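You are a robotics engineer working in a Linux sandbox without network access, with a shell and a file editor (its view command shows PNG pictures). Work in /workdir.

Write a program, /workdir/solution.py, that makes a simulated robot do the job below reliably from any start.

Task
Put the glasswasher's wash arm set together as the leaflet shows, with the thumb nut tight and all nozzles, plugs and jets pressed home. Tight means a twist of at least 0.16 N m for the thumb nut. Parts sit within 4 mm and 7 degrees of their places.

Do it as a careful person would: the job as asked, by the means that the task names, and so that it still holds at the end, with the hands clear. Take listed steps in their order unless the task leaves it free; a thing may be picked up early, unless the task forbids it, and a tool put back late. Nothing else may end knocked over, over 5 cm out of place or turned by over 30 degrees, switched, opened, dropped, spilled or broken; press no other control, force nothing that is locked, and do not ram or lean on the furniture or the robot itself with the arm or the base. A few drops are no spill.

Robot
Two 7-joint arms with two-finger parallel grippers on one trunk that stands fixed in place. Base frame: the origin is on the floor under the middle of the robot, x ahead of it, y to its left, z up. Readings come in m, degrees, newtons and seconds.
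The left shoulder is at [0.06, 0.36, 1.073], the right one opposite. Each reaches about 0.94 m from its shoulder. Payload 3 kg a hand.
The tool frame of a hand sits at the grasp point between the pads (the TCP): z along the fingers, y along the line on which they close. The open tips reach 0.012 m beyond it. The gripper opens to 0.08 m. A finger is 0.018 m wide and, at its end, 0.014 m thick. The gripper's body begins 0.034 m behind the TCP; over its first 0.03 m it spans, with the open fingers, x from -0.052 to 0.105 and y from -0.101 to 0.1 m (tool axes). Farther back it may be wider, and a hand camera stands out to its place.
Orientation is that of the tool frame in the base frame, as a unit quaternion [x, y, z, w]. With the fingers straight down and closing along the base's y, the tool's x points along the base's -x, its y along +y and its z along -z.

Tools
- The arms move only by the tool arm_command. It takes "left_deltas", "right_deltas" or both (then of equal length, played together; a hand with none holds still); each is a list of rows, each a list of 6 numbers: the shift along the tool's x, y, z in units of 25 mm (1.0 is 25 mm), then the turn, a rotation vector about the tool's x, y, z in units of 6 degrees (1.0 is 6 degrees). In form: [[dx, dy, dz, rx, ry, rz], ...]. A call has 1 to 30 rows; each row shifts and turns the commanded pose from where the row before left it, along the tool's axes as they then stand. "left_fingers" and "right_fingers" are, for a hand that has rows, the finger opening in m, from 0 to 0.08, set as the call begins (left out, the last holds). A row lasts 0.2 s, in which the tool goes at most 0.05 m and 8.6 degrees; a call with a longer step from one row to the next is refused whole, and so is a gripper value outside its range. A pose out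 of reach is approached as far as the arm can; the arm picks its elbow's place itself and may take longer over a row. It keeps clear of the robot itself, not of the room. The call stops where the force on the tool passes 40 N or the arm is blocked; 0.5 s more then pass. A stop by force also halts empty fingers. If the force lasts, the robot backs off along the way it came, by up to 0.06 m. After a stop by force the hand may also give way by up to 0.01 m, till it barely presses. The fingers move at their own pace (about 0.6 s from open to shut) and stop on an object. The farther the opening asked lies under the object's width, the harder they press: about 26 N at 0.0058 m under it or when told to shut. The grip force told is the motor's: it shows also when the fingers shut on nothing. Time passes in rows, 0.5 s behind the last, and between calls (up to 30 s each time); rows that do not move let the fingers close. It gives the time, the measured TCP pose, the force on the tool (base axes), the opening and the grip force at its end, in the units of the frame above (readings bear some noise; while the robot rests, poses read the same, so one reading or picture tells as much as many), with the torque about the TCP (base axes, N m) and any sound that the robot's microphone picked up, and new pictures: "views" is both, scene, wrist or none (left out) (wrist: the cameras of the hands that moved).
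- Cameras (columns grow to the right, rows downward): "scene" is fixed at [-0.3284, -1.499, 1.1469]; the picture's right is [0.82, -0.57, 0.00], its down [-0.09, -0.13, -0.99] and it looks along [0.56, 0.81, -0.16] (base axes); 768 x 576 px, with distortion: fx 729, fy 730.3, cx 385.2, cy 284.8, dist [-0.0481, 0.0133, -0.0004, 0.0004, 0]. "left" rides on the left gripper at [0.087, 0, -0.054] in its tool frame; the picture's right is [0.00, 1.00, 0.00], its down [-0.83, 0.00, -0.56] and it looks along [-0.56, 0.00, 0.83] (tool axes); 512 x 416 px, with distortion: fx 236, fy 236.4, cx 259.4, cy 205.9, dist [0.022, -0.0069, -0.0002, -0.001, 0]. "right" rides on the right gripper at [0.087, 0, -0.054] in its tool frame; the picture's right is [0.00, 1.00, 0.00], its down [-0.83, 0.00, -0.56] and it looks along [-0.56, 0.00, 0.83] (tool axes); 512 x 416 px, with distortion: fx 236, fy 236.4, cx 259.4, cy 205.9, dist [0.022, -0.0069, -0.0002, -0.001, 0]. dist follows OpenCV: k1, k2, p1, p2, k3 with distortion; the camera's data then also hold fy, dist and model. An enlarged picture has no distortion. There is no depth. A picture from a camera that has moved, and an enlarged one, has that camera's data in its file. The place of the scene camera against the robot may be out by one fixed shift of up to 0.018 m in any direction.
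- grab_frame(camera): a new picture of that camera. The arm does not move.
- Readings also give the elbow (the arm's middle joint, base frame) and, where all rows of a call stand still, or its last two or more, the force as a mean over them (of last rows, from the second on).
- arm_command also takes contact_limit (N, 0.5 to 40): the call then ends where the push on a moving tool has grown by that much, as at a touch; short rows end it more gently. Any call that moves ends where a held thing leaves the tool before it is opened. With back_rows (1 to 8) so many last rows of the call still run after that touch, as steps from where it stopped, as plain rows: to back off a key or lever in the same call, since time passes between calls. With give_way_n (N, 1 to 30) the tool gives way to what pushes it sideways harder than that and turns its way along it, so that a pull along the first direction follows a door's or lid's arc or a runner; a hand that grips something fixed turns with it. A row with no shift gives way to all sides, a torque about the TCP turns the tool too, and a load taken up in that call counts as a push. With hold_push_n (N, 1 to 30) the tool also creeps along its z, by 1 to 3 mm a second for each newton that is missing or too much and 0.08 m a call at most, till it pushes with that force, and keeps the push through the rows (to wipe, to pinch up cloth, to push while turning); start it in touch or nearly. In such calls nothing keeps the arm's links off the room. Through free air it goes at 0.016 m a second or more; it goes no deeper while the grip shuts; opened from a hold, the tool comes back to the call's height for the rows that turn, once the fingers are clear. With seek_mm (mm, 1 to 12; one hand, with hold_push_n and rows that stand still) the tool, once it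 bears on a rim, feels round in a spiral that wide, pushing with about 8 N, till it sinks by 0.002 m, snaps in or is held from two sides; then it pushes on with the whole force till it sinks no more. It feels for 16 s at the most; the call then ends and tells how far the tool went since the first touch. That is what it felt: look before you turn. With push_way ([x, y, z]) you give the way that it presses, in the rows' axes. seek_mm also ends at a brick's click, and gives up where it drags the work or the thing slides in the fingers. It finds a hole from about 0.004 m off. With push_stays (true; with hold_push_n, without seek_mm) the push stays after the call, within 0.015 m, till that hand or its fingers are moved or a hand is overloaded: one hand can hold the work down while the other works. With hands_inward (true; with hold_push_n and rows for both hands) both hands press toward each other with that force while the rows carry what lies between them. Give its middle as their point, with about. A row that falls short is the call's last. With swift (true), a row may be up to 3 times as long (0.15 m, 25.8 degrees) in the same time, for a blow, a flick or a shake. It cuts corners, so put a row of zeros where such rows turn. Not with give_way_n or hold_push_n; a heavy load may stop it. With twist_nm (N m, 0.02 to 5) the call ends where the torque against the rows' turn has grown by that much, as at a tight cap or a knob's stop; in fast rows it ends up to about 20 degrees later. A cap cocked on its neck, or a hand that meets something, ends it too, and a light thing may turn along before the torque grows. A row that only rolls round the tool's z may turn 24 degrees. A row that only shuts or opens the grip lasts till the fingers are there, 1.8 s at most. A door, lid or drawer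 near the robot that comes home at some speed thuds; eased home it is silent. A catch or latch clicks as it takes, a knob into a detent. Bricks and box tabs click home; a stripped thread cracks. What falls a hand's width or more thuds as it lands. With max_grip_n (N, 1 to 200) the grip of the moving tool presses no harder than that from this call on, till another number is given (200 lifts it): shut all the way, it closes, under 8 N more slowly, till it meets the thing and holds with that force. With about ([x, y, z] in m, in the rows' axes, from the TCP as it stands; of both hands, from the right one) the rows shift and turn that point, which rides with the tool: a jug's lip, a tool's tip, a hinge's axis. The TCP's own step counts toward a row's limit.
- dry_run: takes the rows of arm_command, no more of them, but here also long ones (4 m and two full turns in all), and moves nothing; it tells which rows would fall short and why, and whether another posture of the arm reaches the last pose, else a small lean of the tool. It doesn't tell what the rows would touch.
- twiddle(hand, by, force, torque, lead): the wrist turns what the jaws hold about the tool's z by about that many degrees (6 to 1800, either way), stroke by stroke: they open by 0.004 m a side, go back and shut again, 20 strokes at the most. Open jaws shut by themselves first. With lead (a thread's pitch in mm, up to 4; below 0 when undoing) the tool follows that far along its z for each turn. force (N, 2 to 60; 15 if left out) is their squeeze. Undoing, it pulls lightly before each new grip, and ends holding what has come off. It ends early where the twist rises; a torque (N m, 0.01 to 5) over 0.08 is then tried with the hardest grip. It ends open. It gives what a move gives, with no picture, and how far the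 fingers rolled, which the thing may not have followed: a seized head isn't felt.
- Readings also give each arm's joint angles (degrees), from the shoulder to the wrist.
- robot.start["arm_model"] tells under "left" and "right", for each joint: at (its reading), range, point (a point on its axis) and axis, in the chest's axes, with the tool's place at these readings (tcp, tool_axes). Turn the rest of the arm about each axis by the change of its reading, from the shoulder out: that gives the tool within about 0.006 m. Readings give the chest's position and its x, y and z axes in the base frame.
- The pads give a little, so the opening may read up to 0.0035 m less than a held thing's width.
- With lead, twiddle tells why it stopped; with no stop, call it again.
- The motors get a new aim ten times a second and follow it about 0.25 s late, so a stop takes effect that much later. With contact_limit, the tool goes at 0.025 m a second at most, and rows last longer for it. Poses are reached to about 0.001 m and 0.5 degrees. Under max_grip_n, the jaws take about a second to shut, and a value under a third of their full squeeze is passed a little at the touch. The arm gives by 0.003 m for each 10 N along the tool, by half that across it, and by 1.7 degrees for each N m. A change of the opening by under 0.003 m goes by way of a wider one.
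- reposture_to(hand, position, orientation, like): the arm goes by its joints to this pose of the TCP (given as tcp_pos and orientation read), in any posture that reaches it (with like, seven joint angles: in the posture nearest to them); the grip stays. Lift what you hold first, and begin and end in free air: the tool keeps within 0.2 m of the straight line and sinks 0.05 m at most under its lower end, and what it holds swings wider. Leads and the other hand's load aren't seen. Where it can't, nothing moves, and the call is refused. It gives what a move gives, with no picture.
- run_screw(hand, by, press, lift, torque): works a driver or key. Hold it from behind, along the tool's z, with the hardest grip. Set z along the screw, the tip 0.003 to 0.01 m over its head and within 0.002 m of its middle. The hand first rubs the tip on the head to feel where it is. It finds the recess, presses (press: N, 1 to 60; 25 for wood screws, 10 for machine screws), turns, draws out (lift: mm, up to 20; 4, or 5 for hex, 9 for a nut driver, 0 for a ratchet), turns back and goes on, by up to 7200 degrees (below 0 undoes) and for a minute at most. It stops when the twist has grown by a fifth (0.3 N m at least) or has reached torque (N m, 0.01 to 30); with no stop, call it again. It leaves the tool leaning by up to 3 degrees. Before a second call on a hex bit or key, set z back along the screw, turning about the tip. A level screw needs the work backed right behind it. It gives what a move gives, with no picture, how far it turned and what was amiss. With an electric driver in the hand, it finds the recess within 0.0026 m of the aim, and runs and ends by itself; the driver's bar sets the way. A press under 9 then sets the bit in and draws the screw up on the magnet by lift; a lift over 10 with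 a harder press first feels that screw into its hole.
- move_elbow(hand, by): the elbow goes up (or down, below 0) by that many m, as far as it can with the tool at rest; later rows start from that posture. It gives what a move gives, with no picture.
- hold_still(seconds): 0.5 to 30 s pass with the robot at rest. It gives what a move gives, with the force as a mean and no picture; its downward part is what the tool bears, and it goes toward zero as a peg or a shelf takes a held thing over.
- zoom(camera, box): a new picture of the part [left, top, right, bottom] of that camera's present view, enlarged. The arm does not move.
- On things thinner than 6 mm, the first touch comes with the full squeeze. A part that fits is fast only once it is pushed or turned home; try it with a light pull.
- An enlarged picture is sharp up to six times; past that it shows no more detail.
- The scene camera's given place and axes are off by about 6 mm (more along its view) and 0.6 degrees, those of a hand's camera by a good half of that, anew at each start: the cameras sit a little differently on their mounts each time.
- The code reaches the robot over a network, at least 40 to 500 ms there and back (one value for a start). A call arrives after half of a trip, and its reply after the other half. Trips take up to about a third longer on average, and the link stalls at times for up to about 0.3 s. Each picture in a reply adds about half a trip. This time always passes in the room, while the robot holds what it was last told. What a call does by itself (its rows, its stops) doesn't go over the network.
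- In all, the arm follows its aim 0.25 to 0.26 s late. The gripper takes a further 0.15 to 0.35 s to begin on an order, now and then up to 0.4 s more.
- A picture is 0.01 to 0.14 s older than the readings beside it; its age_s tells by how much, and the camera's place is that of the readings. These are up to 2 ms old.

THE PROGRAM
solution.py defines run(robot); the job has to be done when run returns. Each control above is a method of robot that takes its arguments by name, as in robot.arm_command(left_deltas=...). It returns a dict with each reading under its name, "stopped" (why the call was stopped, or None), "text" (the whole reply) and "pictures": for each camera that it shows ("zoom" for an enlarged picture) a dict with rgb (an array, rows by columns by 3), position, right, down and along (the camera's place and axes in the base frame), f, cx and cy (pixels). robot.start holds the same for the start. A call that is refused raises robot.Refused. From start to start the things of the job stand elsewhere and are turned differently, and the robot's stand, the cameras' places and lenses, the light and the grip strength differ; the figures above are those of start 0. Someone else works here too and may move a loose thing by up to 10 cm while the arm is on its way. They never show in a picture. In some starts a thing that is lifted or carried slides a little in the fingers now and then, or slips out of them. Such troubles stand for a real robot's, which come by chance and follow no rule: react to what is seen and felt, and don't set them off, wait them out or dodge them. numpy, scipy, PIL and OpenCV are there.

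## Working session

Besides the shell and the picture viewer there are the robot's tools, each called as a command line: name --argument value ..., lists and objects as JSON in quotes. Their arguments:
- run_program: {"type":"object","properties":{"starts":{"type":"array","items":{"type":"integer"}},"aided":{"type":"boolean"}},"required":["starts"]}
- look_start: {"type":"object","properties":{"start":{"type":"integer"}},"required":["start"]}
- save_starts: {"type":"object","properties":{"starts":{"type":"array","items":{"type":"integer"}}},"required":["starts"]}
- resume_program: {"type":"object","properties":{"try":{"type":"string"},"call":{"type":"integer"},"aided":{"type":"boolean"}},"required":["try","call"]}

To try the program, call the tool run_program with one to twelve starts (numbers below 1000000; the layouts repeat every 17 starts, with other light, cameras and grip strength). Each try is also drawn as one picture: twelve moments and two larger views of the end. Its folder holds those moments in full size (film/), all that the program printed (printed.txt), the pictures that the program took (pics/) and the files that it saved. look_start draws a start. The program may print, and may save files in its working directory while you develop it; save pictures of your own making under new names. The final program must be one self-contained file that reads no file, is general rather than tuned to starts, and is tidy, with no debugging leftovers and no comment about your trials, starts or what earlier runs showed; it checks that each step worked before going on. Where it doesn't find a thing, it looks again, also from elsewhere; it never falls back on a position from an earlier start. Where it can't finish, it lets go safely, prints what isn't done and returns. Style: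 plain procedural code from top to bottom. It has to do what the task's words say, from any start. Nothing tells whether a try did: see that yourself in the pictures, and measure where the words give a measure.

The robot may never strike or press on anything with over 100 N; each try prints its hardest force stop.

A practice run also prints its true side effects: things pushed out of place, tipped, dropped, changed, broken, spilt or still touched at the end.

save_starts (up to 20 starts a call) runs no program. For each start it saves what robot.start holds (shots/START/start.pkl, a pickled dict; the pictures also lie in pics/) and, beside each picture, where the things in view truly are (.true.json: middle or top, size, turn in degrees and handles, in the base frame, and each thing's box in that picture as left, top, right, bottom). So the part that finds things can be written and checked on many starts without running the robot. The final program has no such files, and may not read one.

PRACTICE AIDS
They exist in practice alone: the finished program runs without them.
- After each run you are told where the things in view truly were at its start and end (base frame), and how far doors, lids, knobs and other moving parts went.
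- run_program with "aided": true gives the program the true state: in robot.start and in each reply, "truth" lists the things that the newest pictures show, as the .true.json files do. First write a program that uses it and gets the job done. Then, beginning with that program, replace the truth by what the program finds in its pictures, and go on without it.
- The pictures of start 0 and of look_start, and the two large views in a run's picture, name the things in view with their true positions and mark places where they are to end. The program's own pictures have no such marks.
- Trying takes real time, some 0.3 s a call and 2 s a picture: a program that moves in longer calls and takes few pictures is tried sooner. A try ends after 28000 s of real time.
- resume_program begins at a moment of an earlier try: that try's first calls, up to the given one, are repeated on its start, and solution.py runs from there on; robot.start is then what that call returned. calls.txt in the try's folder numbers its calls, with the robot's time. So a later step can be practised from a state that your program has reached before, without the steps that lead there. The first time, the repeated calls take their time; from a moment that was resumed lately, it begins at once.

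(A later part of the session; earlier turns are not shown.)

View /workdir/pics/s.png

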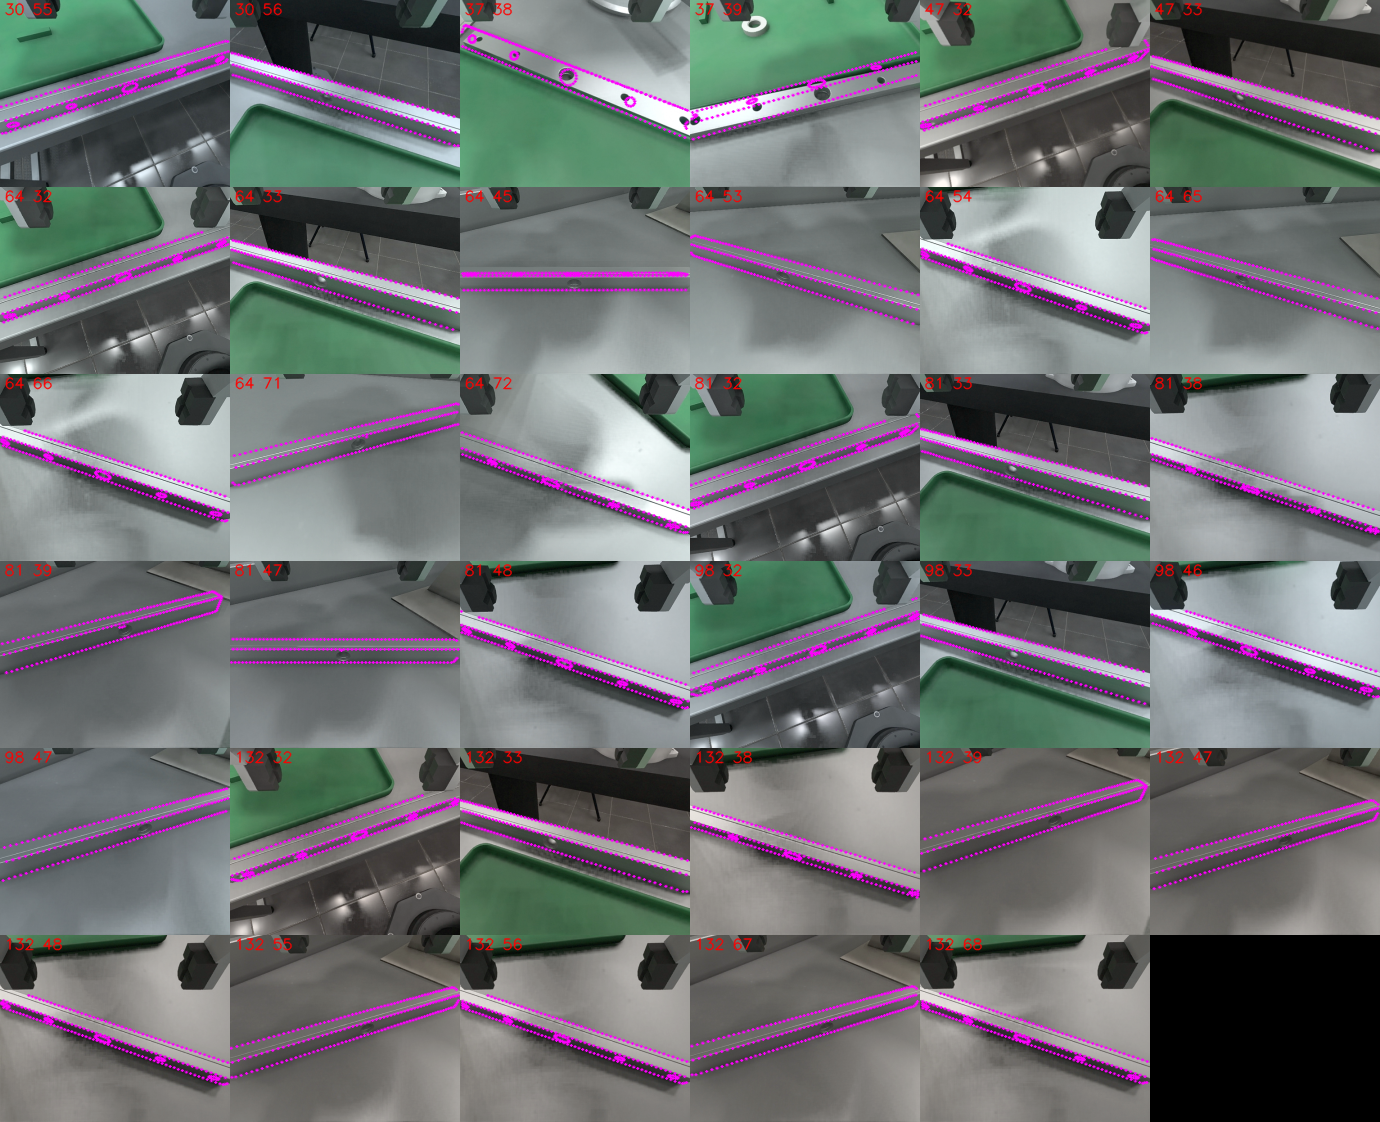

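```bash
cd /workdir; ls src; wc src/*; md5sum solution.py dev/solution_plain021.py; cat dev/mk.sh; cat dev/side2.py
```

```text
10_base.py
20_motion.py
30_camera.py
35_shapes.py
40_fit.py
50_room.py
60_find.py
65_survey.py
70_plan.py
80_handle.py
85_mount.py
   104    300   2341 src/10_base.py
   134    697   5510 src/20_motion.py
   103    567   5139 src/30_camera.py
    88    741   5061 src/35_shapes.py
   188   1296   9839 src/40_fit.py
   320   1819  13791 src/50_room.py
   234   1467  11272 src/60_find.py
   229   1398  11107 src/65_survey.py
   342   2529  17596 src/70_plan.py
   313   2032  15810 src/80_handle.py
   502   2940  22830 src/85_mount.py
  2557  15786 120296 total
c827652bf39991d129ad72d7507da597  solution.py
aef7e21b5fea1f3164a7e1299049fd08  dev/solution_plain021.py
#!/bin/bash
cd /workdir; cat src/*.py $( [ -n "$1" ] && echo dev/devlog.py ) $( [ -n "$1" ] && [ "$1" != log ] && echo dev/$1.py ) > solution.py; python3 -m py_compile solution.py && wc -l solution.py
from side import *
def cands(kind,start0,views,zs,seam=True):
    arm={'kind':kind,'place':start0}; middle=middle_of(arm); low,high=SHAPES[kind]['boxes'][0]
    seams=[[(low[0],y,4*MM),(high[0],y,4*MM)] for y in (low[1],high[1])]
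    bar=dict(SHAPES[kind],rims=[],lines=np.vstack([SHAPES[kind]['lines'],seams]) if seam else SHAPES[kind]['lines']); holes=dict(SHAPES[kind],lines=[],rims=SHAPES[kind]['rims'][1:])
    flat=rolled(kind,start0,-roll_of(start0)); out=[]
    for roll,aside in itertools.product((90,-90,35,0,-35),(0,-.013,.013)):
        start=rested(kind,middle+aside*flat[:3,1],rolled(kind,flat,roll)[:3,:3])
        place,support=fit(bar,start,views,(7,7,zs),(8 if abs(roll)==35 else 3,2,2),flat[:3,:3])
        placed,seen=fit(holes,place,views,(16,.7,.7),0,flat[:3,:3])
        out.append((support,seen,floor_gap(placed,bounds(kind)[None]),placed))
    return out
res=[]; ims=[]
for run,st,R,views,start,tr in cases():
    ids=[v['id'] for v in views]; out=cands('rinse arm',start,views,1.5); res.append((run,st,ids,tr,out))
    sc=lambda o:o[0]+.5*(o[1]-.45)*(o[1]>0)-30*abs(o[2])
    out.sort(key=sc,reverse=True); b=out[0]; alt=[o for o in out if o[3][:3,2]@b[3][:3,2]<.9][0]
    f=lambda o:f"{sc(o):.2f} s{o[0]:.2f} h{o[1]:.2f} z{o[2]/MM:.1f} roll{roll_of(o[3]):.0f}@{bearing(o[3][:3,0]):.0f}"
    print(run,st,ids,f(b),'' if tr is None else ((middle_of(dict(kind='rinse arm',place=b[3]))-tr)/MM).round(1),'| alt',f(alt))
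    ims+=[draw(v,[(SHAPES['rinse arm'],b[3])],scale=.45*512/v['rgb'].shape[1],text=f"{st} {v['id']}") for v in views]
show(ims,6)
```

```bash
cd /workdir; cat src/80_handle.py
```

```text
# ---------------------------------------------------------------- taking parts up and putting them down

def outline_points(kind, place):
    """The points of a part that a picture of it should take in. Of an arm, that is its middle."""
    return apply(place, corners_of(np.clip(bounds(kind), -0.065, 0.065)[None]))


def held_place(hand):
    return tcp(hand) @ load_of(hand)["in hand"]


def hole_support(kind, place, views):
    return edge_support(dict(SHAPES[kind], lines=[]), place, views)


def examine_turned(thing, view):
    """The pose of a loose part other than an arm, and the support for it."""
    kind, expected, middle = thing["kind"], thing["place"], middle_of(thing)
    starts, patch, blockers = [expected], None, others_near(thing)
    if (kind in PEGS or attitude(expected) != "upright") and not perched(thing):
        seen = patches(view, kind, [other for other in standing() if other.get("on")])
        patch = min(seen, key=lambda patch: np.linalg.norm(patch["point"] - middle), default=None)
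        if patch is None or np.linalg.norm(patch["point"] - middle) > 0.03:
            lose(thing, view["hand"])
        poses = [place for _, place in resting_poses(kind, [patch])]
        starts += [place for place in poses if attitude(place) != "lying"]
        starts += [place for place in poses if attitude(place) == "lying"][:3]
    fits = []
    for start in starts:
        spread, swivel = (6 if start is expected else 3), 8 * (attitude(start) == "lying")
        place, support = fit(SHAPES[kind], start, [view], (spread, spread, 0), (0, 0, swivel), blockers=blockers)
        likely = 0.08 * (start[:3, 2] @ expected[:3, 2]) + (agreement(patch, kind, place) if patch else 0)
        fits.append((support + likely, place, support))
    _, place, support = max(fits, key=first)
    leaning, better = fit(SHAPES[kind], place, [view], (2, 2, 3), (11, 11, 0), blockers=blockers)
    return (leaning, better) if better > support + 0.12 else (place, support)


def examine_arm(arm, views):
    """The pose of a loose arm and the support for it, which is nil if its holes are not where they then should be."""
    kind, expected, blockers = arm["kind"], arm["place"], others_near(arm)
    spreads = ((2, 1.5, 1), 1.5) if arm.get("inspected") else (6, (8, 2.5, 2.5))
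    axes = turn(UP, bearing(expected[:3, 0]))
    place, support = fit(SHAPES[kind], expected, views, *spreads, axes, blockers)
    for roll in (-28, 28) if support < 0.85 and len(views) == 1 and not arm.get("inspected") else ():
        start = rested(kind, middle_of(arm), rolled(kind, expected, roll)[:3, :3])
        leaning, better = fit(SHAPES[kind], start, views, 6, (12, 2.5, 2.5), axes, blockers)
        if better > support + 0.08:
            place, support = leaning, better
    return place, support * (abs(roll_of(place)) > 55 or hole_support(kind, place, views) > 0.3)


def examine(thing, views):
    """Finds how a loose thing really rests, from close views. Tells whether that is much as expected."""
    kind, expected = thing["kind"], thing["place"]
    place, support = examine_arm(thing, views) if kind in ARMS else examine_turned(thing, views[0])
    if support < (0.55 if kind in ARMS else 0.4) or (support < 0.7 and colour_match(kind, place, views[0]) < 0.8):
        if kind not in ARMS or thing.get("inspected"):
            lose(thing, views[0]["hand"])
        thing["doubtful"] = True
        return False
    was, thing["place"] = middle_of(thing), place
    if np.linalg.norm(middle_of(thing) - was) > 0.02:
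        lose(thing, views[0]["hand"])
    return distance(place, expected) < 8 * MM and angle_between(place[:3, 2], expected[:3, 2]) < 15


def fit_side(arm, views):
    """How sure it is that views from the side show a rolled arm, and its pose. Only its upper face has blind holes."""
    kind, middle = arm["kind"], middle_of(arm)
    bar, holes = dict(SHAPES[kind], rims=[]), dict(SHAPES[kind], lines=[], rims=SHAPES[kind]["rims"][1:])
    flat = rolled(kind, arm["place"], -roll_of(arm["place"]))
    fits = []
    for roll, aside in itertools.product((90, 35, 0, -35), (0, -0.013, 0.013)):
        start = rested(kind, middle + aside * flat[:3, 1], rolled(kind, flat, roll)[:3, :3])
        place, support = fit(bar, start, views, (7, 7, 3), (8, 2, 2), flat[:3, :3])
        for flip in (0, 180) if roll == 90 else (0,):
            placed, seen = fit(holes, rolled(kind, place, flip), views, (16, 0.7, 0.7), 0, flat[:3, :3])
            fits.append((support + (seen - 0.45) * (seen > 0), placed))
    return max(fits, key=first)


def inspect_side(arm):
    """Looks across an arm that may lie on its side, to see which way its holes face."""
    kind, middle, points = arm["kind"], middle_of(arm), obstacles()
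    views = []
    for side in (-90, 90):
        tools = [pose(middle + 0.09 * UP, hand_rotation(bearing(arm["place"][:3, 0]) + side + skew, pitch))
                 for pitch in (0, 15, -15) for skew in (0, -20, 20)]
        cost, tool, hand = min(((*easiest(hand, tools, 0.08, points), hand) for hand in HANDS), key=first)
        if np.isfinite(cost):
            travel(hand, tool, 0.08)
            views.append(look(hand, apply(arm["place"], [[-0.11, 0, 0], [0.11, 0, 0]])))
    if not views:
        raise Trouble(f"the {kind} is out of reach")
    sure, arm["place"] = fit_side(arm, views)
    arm["inspected"] = True
    if sure < 0.8:
        lose(arm, views[0]["hand"])


def descend(hand, tool):
    """Lowers the open fingers round a thing."""
    ease_down(hand, tool, (30, 24))
    for pace, limit in ((6, 5), (2, 4)):
        move(hand, tool, pace=pace * MM, rest=1, contact_limit=limit)
        if tcp(hand)[2, 3] < tool[2, 3] + 3.5 * MM:
            return
    fail_at(hand, tool, "the fingers met something on their way down")


def clamped(thing, tool):
    """Where the flat pads bring a thing as they shut: midway between them, with its axis along them."""
    across, middle = tool[:3, 1], middle_of(thing)
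    axis = thing["place"][:3, 0 if thing["kind"] in ARMS else 2]
    squared = turn_between(axis, axis - across * (axis @ across) * (abs(axis @ across) < 0.6))
    return pose(middle + across * ((tool[:3, 3] - middle) @ across), squared) @ shifted(thing["place"], -middle)


def close_on(hand, thing, tool):
    """Shuts the fingers on a thing and notes how it then sits between them."""
    kind = thing["kind"]
    grip = set_fingers(hand, 0)
    view = look(hand, outline_points(kind, thing["place"]), 6 * MM)
    spreads = ((0.7, 1, 0.7), (10, 0.7, 1.5)) if kind in ARMS else ((1.5, 0.8, 0.4), 2)
    axes = turn(UP, bearing(view["tool"][:3, 1]) - 90)
    place, support = fit(SHAPES[kind], clamped(thing, view["tool"]), [view], *spreads, axes, others_near(thing))
    widest = span(thing, tool) + (5 if kind in ARMS else 1.5) * MM
    if not 0.7 * min(span(thing, tool), width_of(kind)) < grip < widest:
        let_go(hand)
        thing.update(doubtful=True, inspected=False)
        fail_at(hand, tool, f"the fingers did not get hold of the {kind}")
    thing.update({"held": hand, "grip": grip, "in hand": inverse(view["tool"]) @ place, "support": support})
    thing["askew"] = thing.get("askew") or (kind in ARMS and abs(grip - width_of(kind)) > 1.8 * MM)


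def take(hand, thing, tool):
    """Looks at a thing from above the planned grip, and takes it up if it rests as expected."""
    kind, was = thing["kind"], thing["place"]
    travel(hand, shifted(tool, HOVER * UP), span(thing, tool) + SPARE_OPENING)
    views = [look(hand, outline_points(kind, was), 0.018)]
    if not examine(thing, views):
        return
    planned = shifted(tool, (thing["place"] - was)[:3, 3])
    options = [option for _, tools in grasps(thing, False) for option in tools]
    tool = min(options, key=lambda option: np.linalg.norm((option - planned)[:3] * [1, 1, 1, 20]))
    if np.isinf(grip_effort(hand, tool, thing, obstacles(but=thing))) and thing.get("looks", 0) < 3:
        thing["looks"] = thing.get("looks", 0) + 1
        return
    descend(hand, tool)
    if kind in ARMS:
        examine(thing, views + [look(hand, outline_points(kind, thing["place"]))])
    close_on(hand, thing, tool)
    lift_hand(hand, 0.035 if thing["place"][2, 3] < bench["table"] + 0.03 else 0.07)
    check_hold(hand)


def drag(hand, thing, tool, way):
    """Draws a part out of a spot that is too tight for a grip, with the shut fingertips resting on it."""
    top = top_of(thing)
    travel(hand, shifted(tool, HOVER * UP), 0.0)
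    if examine(thing, [look(hand, outline_points(thing["kind"], thing["place"]), 0.018)]):
        tool = shifted(tool, top_of(thing) - top)
        ease_down(hand, tool, (14, 6))
        move(hand, shifted(tool, -4 * MM * UP), pace=1 * MM, contact_limit=2.5)
        pressed = shifted(rig["aim"][hand], -0.8 * MM * UP)
        move(hand, pressed, shifted(pressed, way), pace=2.5 * MM, rest=1)
        lift_hand(hand, HOVER)
        rig["failed"][hand].append(tool)
        thing["place"] = shifted(thing["place"], 0.6 * way)


def hand_for_spindle():
    """The hand that is nearer to the hub, and an easy rotation for it over the spindle."""
    axis = things_of("hub")[0]["place"][:3, 3]
    hand = min(HANDS, key=lambda hand: np.linalg.norm(shoulder(hand) - axis))
    return hand, hand_rotation(bearing(axis - shoulder(hand)) - 45 * SIDE[hand])


def make_room(thing):
    """Takes the hub by its top and eases it away from a part that stands too far under the arms."""
    hub, place = things_of("hub")[0], best_hub_place(thing)
    if place is None:
        raise Trouble(f"the {thing['kind']} cannot be gripped where it is")
    hand, rotation = hand_for_spindle()
    tips = bench["table"] + (SPINDLE_TOP if mounted("nut") else SPINDLE_SHOULDER) + 3 * MM
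    start, end = (pinch(spot[:3, 3], rotation, tips) for spot in (hub["place"], place))
    travel(hand, shifted(start, 0.04 * UP), 0.048)
    descend(hand, start)
    set_fingers(hand, 0)
    move(hand, shifted(start, 4 * MM * UP), shifted(end, 4 * MM * UP), end, pace=2 * MM, rest=2)
    put_at(hub, pose([*tcp(hand)[:2, 3], place[2, 3]], place[:3, :3]))
    hub["measured"] = False
    let_go(hand)


def look_with_load(hand, points, margin=8 * MM):
    """A view of the hand's load and these points. Notes it if the load has slid in the fingers.

    A peg's distance from the camera is hard to judge, so a longer slide of one must show more plainly.
    """
    check_hold(hand)
    thing = load_of(hand)
    view = look(hand, np.vstack([outline_points(thing["kind"], held_place(hand)), points]), margin)
    shape, start = view["in front"].pop()
    axes, blockers = view["tool"][:3, :3], others_near({"place": start})
    place, support = fit(shape, start, [view], 0.4, (0.3, 0.7, 0.3), axes, blockers)
    if support < max(thing["support"] - 0.1, 0.6):
        slid, better = fit(shape, start, [view], (6, 0.5, 8), (3, 20, 1), axes, blockers)
        gain = np.clip(80 * distance(slid, place), 0.1, 0.3) if thing["kind"] in PEGS else 0.1
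        if better > max(support + gain, 0.45) and colour_match(thing["kind"], slid, view) > 0.8:
            place, support, thing["support"] = slid, better, better
    thing.update({"in hand": inverse(view["tool"]) @ place, "support": max(support, thing["support"]),
                  "last support": support})
    view["in front"].append((shape, place))
    return view


def let_go(hand, lift=0.06, wider=SPARE_OPENING):
    """Opens the fingers a little and lifts the hand. Fingers that still pinch or catch something open further."""
    if load_of(hand):
        load_of(hand)["held"] = None
    clear = shifted(rig["aim"][hand], lift * UP)
    for _ in range(3):
        move(hand, rig["aim"][hand], rest=1, fingers=opening(hand) + wider)
        if squeeze(hand) < 3 and not move(hand, clear, pace=5 * MM, rest=1, contact_limit=6):
            return
    raise Trouble(f"the {hand} hand does not come free")


def ease_over(hand):
    """Lets an arm that stands tilted on its edge sink onto its back between the loosened fingers."""
    away = -unit(held_place(hand)[:3, 2] * [1, 1, 0])
    set_fingers(hand, opening(hand) + 6 * MM)
    move(hand, shifted(rig["aim"][hand], 8 * MM * away + 1 * MM * UP), pace=1 * MM, rest=1, contact_limit=6)
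    move(hand, shifted(rig["aim"][hand], 10 * MM * away + 8 * MM * UP), pace=2 * MM, fingers=0.03, contact_limit=6)


def set_down(hand, tool, place):
    """Lowers the hand to this pose, or until its load rests, and leaves the load there."""
    thing = load_of(hand)
    move(hand, shifted(tool, 8 * MM * UP), pace=8 * MM, contact_limit=6)
    move(hand, shifted(tool, -2 * MM * UP), pace=1 * MM, rest=1, contact_limit=2.5)
    if laying_lean(thing)[1]:
        ease_over(hand)
    thing.update(place=place, moves=thing.get("moves", 0) + 1, looks=0, askew=False, doubtful=False, inspected=False)
    let_go(hand)


def put_down(hand):
    """Puts the hand's load on a free spot, turned as near as may be to the way it is wanted."""
    check_hold(hand)
    tool, place = best_resting_place(hand, load_of(hand))
    travel(hand, shifted(tool, 0.04 * UP))
    set_down(hand, tool, place)


def withdraw():
    """Lifts the hands clear and puts down what they hold. A load that is held fast is left where it is."""
    for hand in HANDS:
        thing = load_of(hand)
        low = tcp(hand)[2, 3] < bench["table"] + 0.15
        if low and "force" in str(lift_hand(hand, 0.05, contact_limit=12)) and thing:
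            let_go(hand)
            forget(thing)
    for hand in filter(load_of, HANDS):
        put_down(hand)


def track_arm(hand, arm, point):
    """Looks at a mounted arm round this point, notes how far it has turned and returns its pose."""
    view = look_with_load(hand, [point], 0.04) if load_of(hand) else look(hand, [point], 0.045)
    return follow_arm(arm, view)


def spin_arms(degrees):
    """Turns the mounted arms on the spindle, with one of them loose between the open fingers."""
    wash, points = mounted("wash arm")[0], obstacles()
    home = wash["place"]
    shares = np.linspace(0, 1, int(abs(degrees) / 5) + 2)
    spins = [home @ pose(rotation=turn(UP, share * degrees)) @ inverse(home) for share in shares]
    best = (np.inf, None, None, None)
    free_hands = [hand for hand in HANDS if not load_of(hand)]
    for arm, hand in itertools.product([wash, *mounted("rinse arm")], free_hands):
        radius, tips = (0.113, 0.005) if arm is wash else (0.083, 0.004)
        for end, facing, pitch in itertools.product((0, 180), (0, 180), (0, 15, -15)):
            astride = arm["place"] @ pinch(radius * level(end), hand_rotation(facing, pitch), tips)
            tools = [spin @ astride for spin in spins]
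            cost = abs(pitch) / 15 + max(strain(hand, tool) for tool in tools)
            cost += effort(hand, tools[0], width_of(arm["kind"]) + SPARE_OPENING, points, best[0] - cost)
            best = min(best, (cost, hand, arm, tools), key=first)
    cost, hand, arm, tools = best
    if not np.isfinite(cost):
        raise Trouble("the arms cannot be turned")
    travel(hand, shifted(tools[0], 0.05 * UP), width_of(arm["kind"]) + SPARE_OPENING)
    track_arm(hand, arm, tools[0][:3, 3])
    tools = [wash["place"] @ inverse(home) @ tool for tool in tools]
    descend(hand, tools[0])
    set_fingers(hand, width_of(arm["kind"]) + 3 * MM)
    stopped = move(hand, *tools[1:], rest=3)
    let_go(hand)
    if stopped:
        fail_at(hand, tools[0], "the hand was stopped while turning the arms")
    put_at(wash, wash["place"] @ pose(rotation=turn(UP, degrees)))
    track_arm(hand, arm, tools[-1][:3, 3])


def spin_aside():
    """Turns the mounted arms some way, to get at what they cover or carry."""
    for wash in mounted("wash arm"):
        spin_arms(35 if passes_leaflet(wash, 35) else -35)
```

```bash
cd /workdir; cat dev/side.py; cat src/35_shapes.py; grep -n "def floor_gap" -A8 src/*.py; grep -n "def rested" -A8 src/*.py; grep -n "def laying_lean" -A16 src/*.py
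```

```text
from rec import *
import re,off
def cases(only=None):
  for d in sorted(glob.glob('/workdir/runs/0*_start*')):
    run,st=re.findall(r'(\d+)_start(\d+)',d)[0]
    if int(run)<16 or not os.path.exists(d+'/rec.pkl') or '> inspect_side' not in open(d+'/log.txt').read() or only not in(None,run): continue
    R=Rec(run,st); seen=set()
    for f in R.fits:
        if f['who']=='fit_side' and tuple(f['ids']) not in seen:
            seen.add(tuple(f['ids'])); R.state(f['n'])
            tr=[x for x in (R.views[f['ids'][-1]].get('truth') or []) if x['name']=='rinse arm']
            yield run,st,R,[R.view(i) for i in f['ids']],f['start'],np.array(tr[0]['centre']) if tr else None
if __name__=='__main__':
  ims=[]
  for run,st,R,views,start,tr in cases('023'):
    ids=[v['id'] for v in views]; F=[f for f in R.fits if f['who']=='fit_side' and f['ids']==ids]; out=[]
    for f in F:
        if f['tilt']!=0: bar=f
        else: out.append((bar['support']+(f['support']-.45)*(f['support']>0),bar['support'],f['support'],f['place']))
    print(run,st,ids,'start err',((middle_of(dict(kind='rinse arm',place=start))-tr)/MM).round(1),round(bearing(start[:3,0]),1))
    out.sort(key=first,reverse=True)
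    for o in out[:4]: print('   ',np.round(o[:3],2),round(roll_of(o[3])),round(bearing(o[3][:3,0]),1),((middle_of(dict(kind='rinse arm',place=o[3]))-tr)/MM).round(1))
    if st=='132' and ids[0]>35: ims+=[draw(v,[(SHAPES['rinse arm'],out[0][3])],scale=.85*512/v['rgb'].shape[1],text=str(v['id'])) for v in views]
  show(ims[:2]+ims[2:4]+ims[-2:],3)
# ---------------------------------------------------------------- the shapes of things (mm)

def make_shape(profile=(), rims=(), lines=(), boxes=(), holes=()):
    """A shape in its own frame: z is up and the origin is in the middle of its underside.

    profile: (radius, z) of a turned body; boxes: (low corner, high corner); holes: (x, radius, floor z).
    Its visible edges are the profile's outline, rims (x, radius, z) and lines (one end, other end).
    """
    parts = {"profile": profile, "rims": rims, "lines": lines, "boxes": boxes, "holes": holes}
    return {name: np.array(value, float) * MM for name, value in parts.items()}


def on_both_fingers(points, width):
    one = np.array(points) + [0, width / 2 / MM, 0]
    return np.concatenate([one, one * [1, -1, 1]])


def finger_blocks(width):
    """Boxes round the two fingers (tool frame) when they are this far apart."""
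    blocks = [[(-9.5, -1, -7.5), (9.5, 15, 12)], [(-10.5, 8, -15), (10.5, 21, -7)], [(-11, 11, -34), (11, 27, -15)]]
    return np.sort(on_both_fingers(blocks, width), axis=1)


def fingers_shape(width):
    """The two fingers, with the edges of theirs that the hand's camera sees."""
    edges = [[(6.50, -1.26, 10.59), (6.51, 8.06, 10.84)], [(9.11, 9.41, 6.17), (9.11, 9.47, -6.02)],
             [(8.55, 8.00, -6.87), (-8.55, 7.99, -6.90)], [(-9.30, 7.59, -6.10), (-9.30, 0.50, -5.91)],
             [(-8.86, 0.22, -5.83), (-8.64, 0.05, -0.27)], [(-8.92, 8.41, -7.32), (-10.05, 16.38, -21.19)],
             [(9.05, 16.10, -7.34), (10.42, 23.65, -20.71)]]
    return make_shape(lines=on_both_fingers(edges, width), boxes=finger_blocks(width))


def turned_shape(profile, rims, bore=None):
    return make_shape(profile, [(0, radius, z) for radius, z in rims], holes=[(0, bore, -1)] if bore else ())


def peg_shape(stem, shoulder, head, crown, height, dot=None):
    """A head on a stem, given by their radii and the heights where the head begins and ends."""
    profile = [(stem - 1.2, 0), (stem, 1.2), (stem, shoulder),
               (head, shoulder + 0.01), (head, height - 3), (crown, height)]
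    return turned_shape(profile, profile[:2] + profile[3:] + ([(dot, height)] if dot else []))


def bar_shape(length, width, height, holes, saddle=False):
    """An arm along x. Its holes are (distance from the middle, radius) on either side of the bore."""
    low, high = (-length / 2, -width / 2, 0), (length / 2, width / 2, height)
    corners = [np.where(choice, high, low) for choice in itertools.product((0, 1), repeat=3)]
    lines = [(corners[i], corners[i + k]) for i in range(8) for k in (1, 2, 4) if not i & k]
    boxes = [(low, high)]
    for side in (-1, 1) if saddle else ():
        cheek = [(side * x, z) for x, z in ((11.7, 16.01), (11.7, 22.7), (15.8, 27.2), (16.4, 27.2), (16.4, 16.01))]
        lines += [((x, -12, z), (x, 12, z)) for x, z in cheek[:2] + cheek[3:]]
        lines += [((a[0], y, a[1]), (b[0], y, b[1])) for y in (-12, 12) for a, b in zip(cheek, cheek[1:])]
        for inner, top in ((11.7, 22.7), (14.8, 25.8)):
            boxes.append(np.sort([(inner * side, -12, 16), (16.4 * side, 12, top)], axis=0))
    holes = [(0, 7.4, -1)] + [(side * x, radius, 4) for side in (-1, 1) for x, radius in holes]
    return make_shape(rims=[(x, radius, height) for x, radius, _ in holes], lines=lines, boxes=boxes, holes=holes)


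SPINDLE = [(7, 34.01), (7, 79), (5.7, 81), (3.7, 81.01), (3.7, 92.6), (2.95, 94)]
SHAPES = {
    "hub": turned_shape([(78, 0), (78, 3), (71.5, 12), (20.3, 12.01), (20.3, 30), (18, 34), *SPINDLE],
                        [(78, 3), (71.5, 12), (20.3, 12.02), (18, 34), (7, 34.02), (5.7, 81), (2.95, 94)]),
    "spindle": turned_shape(SPINDLE, [(5.7, 81), (2.95, 94)]),
    "strainer": turned_shape([(28.8, 0), (28.8, 20)], [(28.8, 0), (28.8, 20), (22.7, 20)], 20.6),
    "ring": turned_shape([(14.9, 0), (14.9, 8)], [(14.9, 0), (14.9, 8), (7.45, 7)], 7.45),
    "wash arm": bar_shape(292, 32, 16, [(40, 4.7), (69, 4.7), (98, 4.7), (130, 7.15)], saddle=True),
    "rinse arm": bar_shape(244, 21.6, 14, [(58, 3.8), (108, 3.8)]),
    "nut": turned_shape([(10.8, 0), (10.8, 16), (16.6, 16.01), (16.6, 25.8), (14.5, 28)],
                        [(10.8, 0), (16.6, 16.02), (16.6, 25.8), (14.5, 28)]),
    "nozzle": peg_shape(4.5, 10, 7.5, 5.7, 25, 2.95),
    "plug": peg_shape(6.9, 10, 11, 9.4, 23),
    "jet": peg_shape(3.5, 9, 6.1, 4.1, 23, 1.15),
}
COUNTS = {"hub": 1, "wash arm": 1, "rinse arm": 1, "strainer": 1, "nozzle": 6, "plug": 2, "jet": 4, "nut": 1, "ring": 2}
PEGS = ("nozzle", "plug", "jet")
ARMS = ("wash arm", "rinse arm")

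# The leaflet: what goes on the spindle, with the height of its seat, and then which holes of which arm the pegs take.
STACK = (("strainer", 12), ("ring", 34), ("wash arm", 42), ("rinse arm", 58), ("ring", 72), ("nut", 81))
HOLES = {"nozzle": ("wash arm", (40, 69, 98)), "plug": ("wash arm", (130,)), "jet": ("rinse arm", (58, 108))}
BOSS_SHOULDER = 30 * MM
SPINDLE_SHOULDER = 79 * MM
SPINDLE_TOP = 94 * MM
# How far a mounted arm tilts under a light push.
ARM_PLAY = 3.1


src/50_room.py:169:def floor_gap(tool, boxes):
src/50_room.py-170-    corners = apply(tool, corners_of(boxes))
src/50_room.py-171-    return (corners[:, 2] - floor_at(corners)).min()
src/50_room.py-172-
src/50_room.py-173-
src/50_room.py-174-def off_floor(tool, width):
src/50_room.py-175-    """This tool pose, raised as far as the hand needs to clear the floor."""
src/50_room.py-176-    lowest = min(floor_gap(tool, HAND_BODY) - 2 * MM, floor_gap(tool, finger_blocks(width)[[0, 3]] * MM) - 0.5 * MM)
src/50_room.py-177-    return shifted(tool, max(-lowest, 0) * UP)
src/60_find.py:60:def rested(kind, middle, rotation):
src/60_find.py-61-    """The pose of a thing, turned like this, that rests on the floor under this middle."""
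src/60_find.py-62-    position = middle - rotation @ bounds(kind).mean(axis=0)
src/60_find.py-63-    position[2] = floor_at(middle) - (skin(kind) @ rotation[2]).min()
src/60_find.py-64-    return pose(position, rotation)
src/60_find.py-65-
src/60_find.py-66-
src/60_find.py-67-def attitude(place):
src/60_find.py-68-    return "upright" if place[2, 2] > 0.75 else "upside down" if place[2, 2] < -0.75 else "lying"
src/70_plan.py:296:def laying_lean(thing):
src/70_plan.py-297-    """The hand's pitch and roll for putting its load down, and what will point up (tool frame) once that rests.
src/70_plan.py-298-
src/70_plan.py-299-    An arm that is held on its side is set down so far rolled that it can be eased over onto its back.
src/70_plan.py-300-    """
src/70_plan.py-301-    axes = thing["in hand"][:3, :3]
src/70_plan.py-302-    if thing["kind"] in ARMS:
src/70_plan.py-303-        roll = -TIPPING_ROLL * np.sign(axes[1, 2]) * (abs(axes[1, 2]) > 0.82)
src/70_plan.py-304-        return -wrap(np.degrees(np.arctan2(axes[2, 0], axes[0, 0])), 180), roll, axes[:, 2]
src/70_plan.py-305-    upright = np.degrees(np.arctan2(-axes[0, 2], -axes[2, 2])) if abs(axes[1, 2]) < 0.7 else 0
src/70_plan.py-306-    pitch = upright if -52 < upright < 34 or thing["kind"] in DROP_COSTS else upright - 90 * np.sign(upright)
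src/70_plan.py-307-    pitch = np.clip(pitch, -47, 30)
src/70_plan.py-308-    upward = hand_rotation(0, pitch)[2]
src/70_plan.py-309-    along = upward @ axes[:, 2]
src/70_plan.py-310-    return pitch, 0, np.sign(along) * axes[:, 2] if abs(along) > 0.7 else upward - along * axes[:, 2]
src/70_plan.py-311-
src/70_plan.py-312-
```

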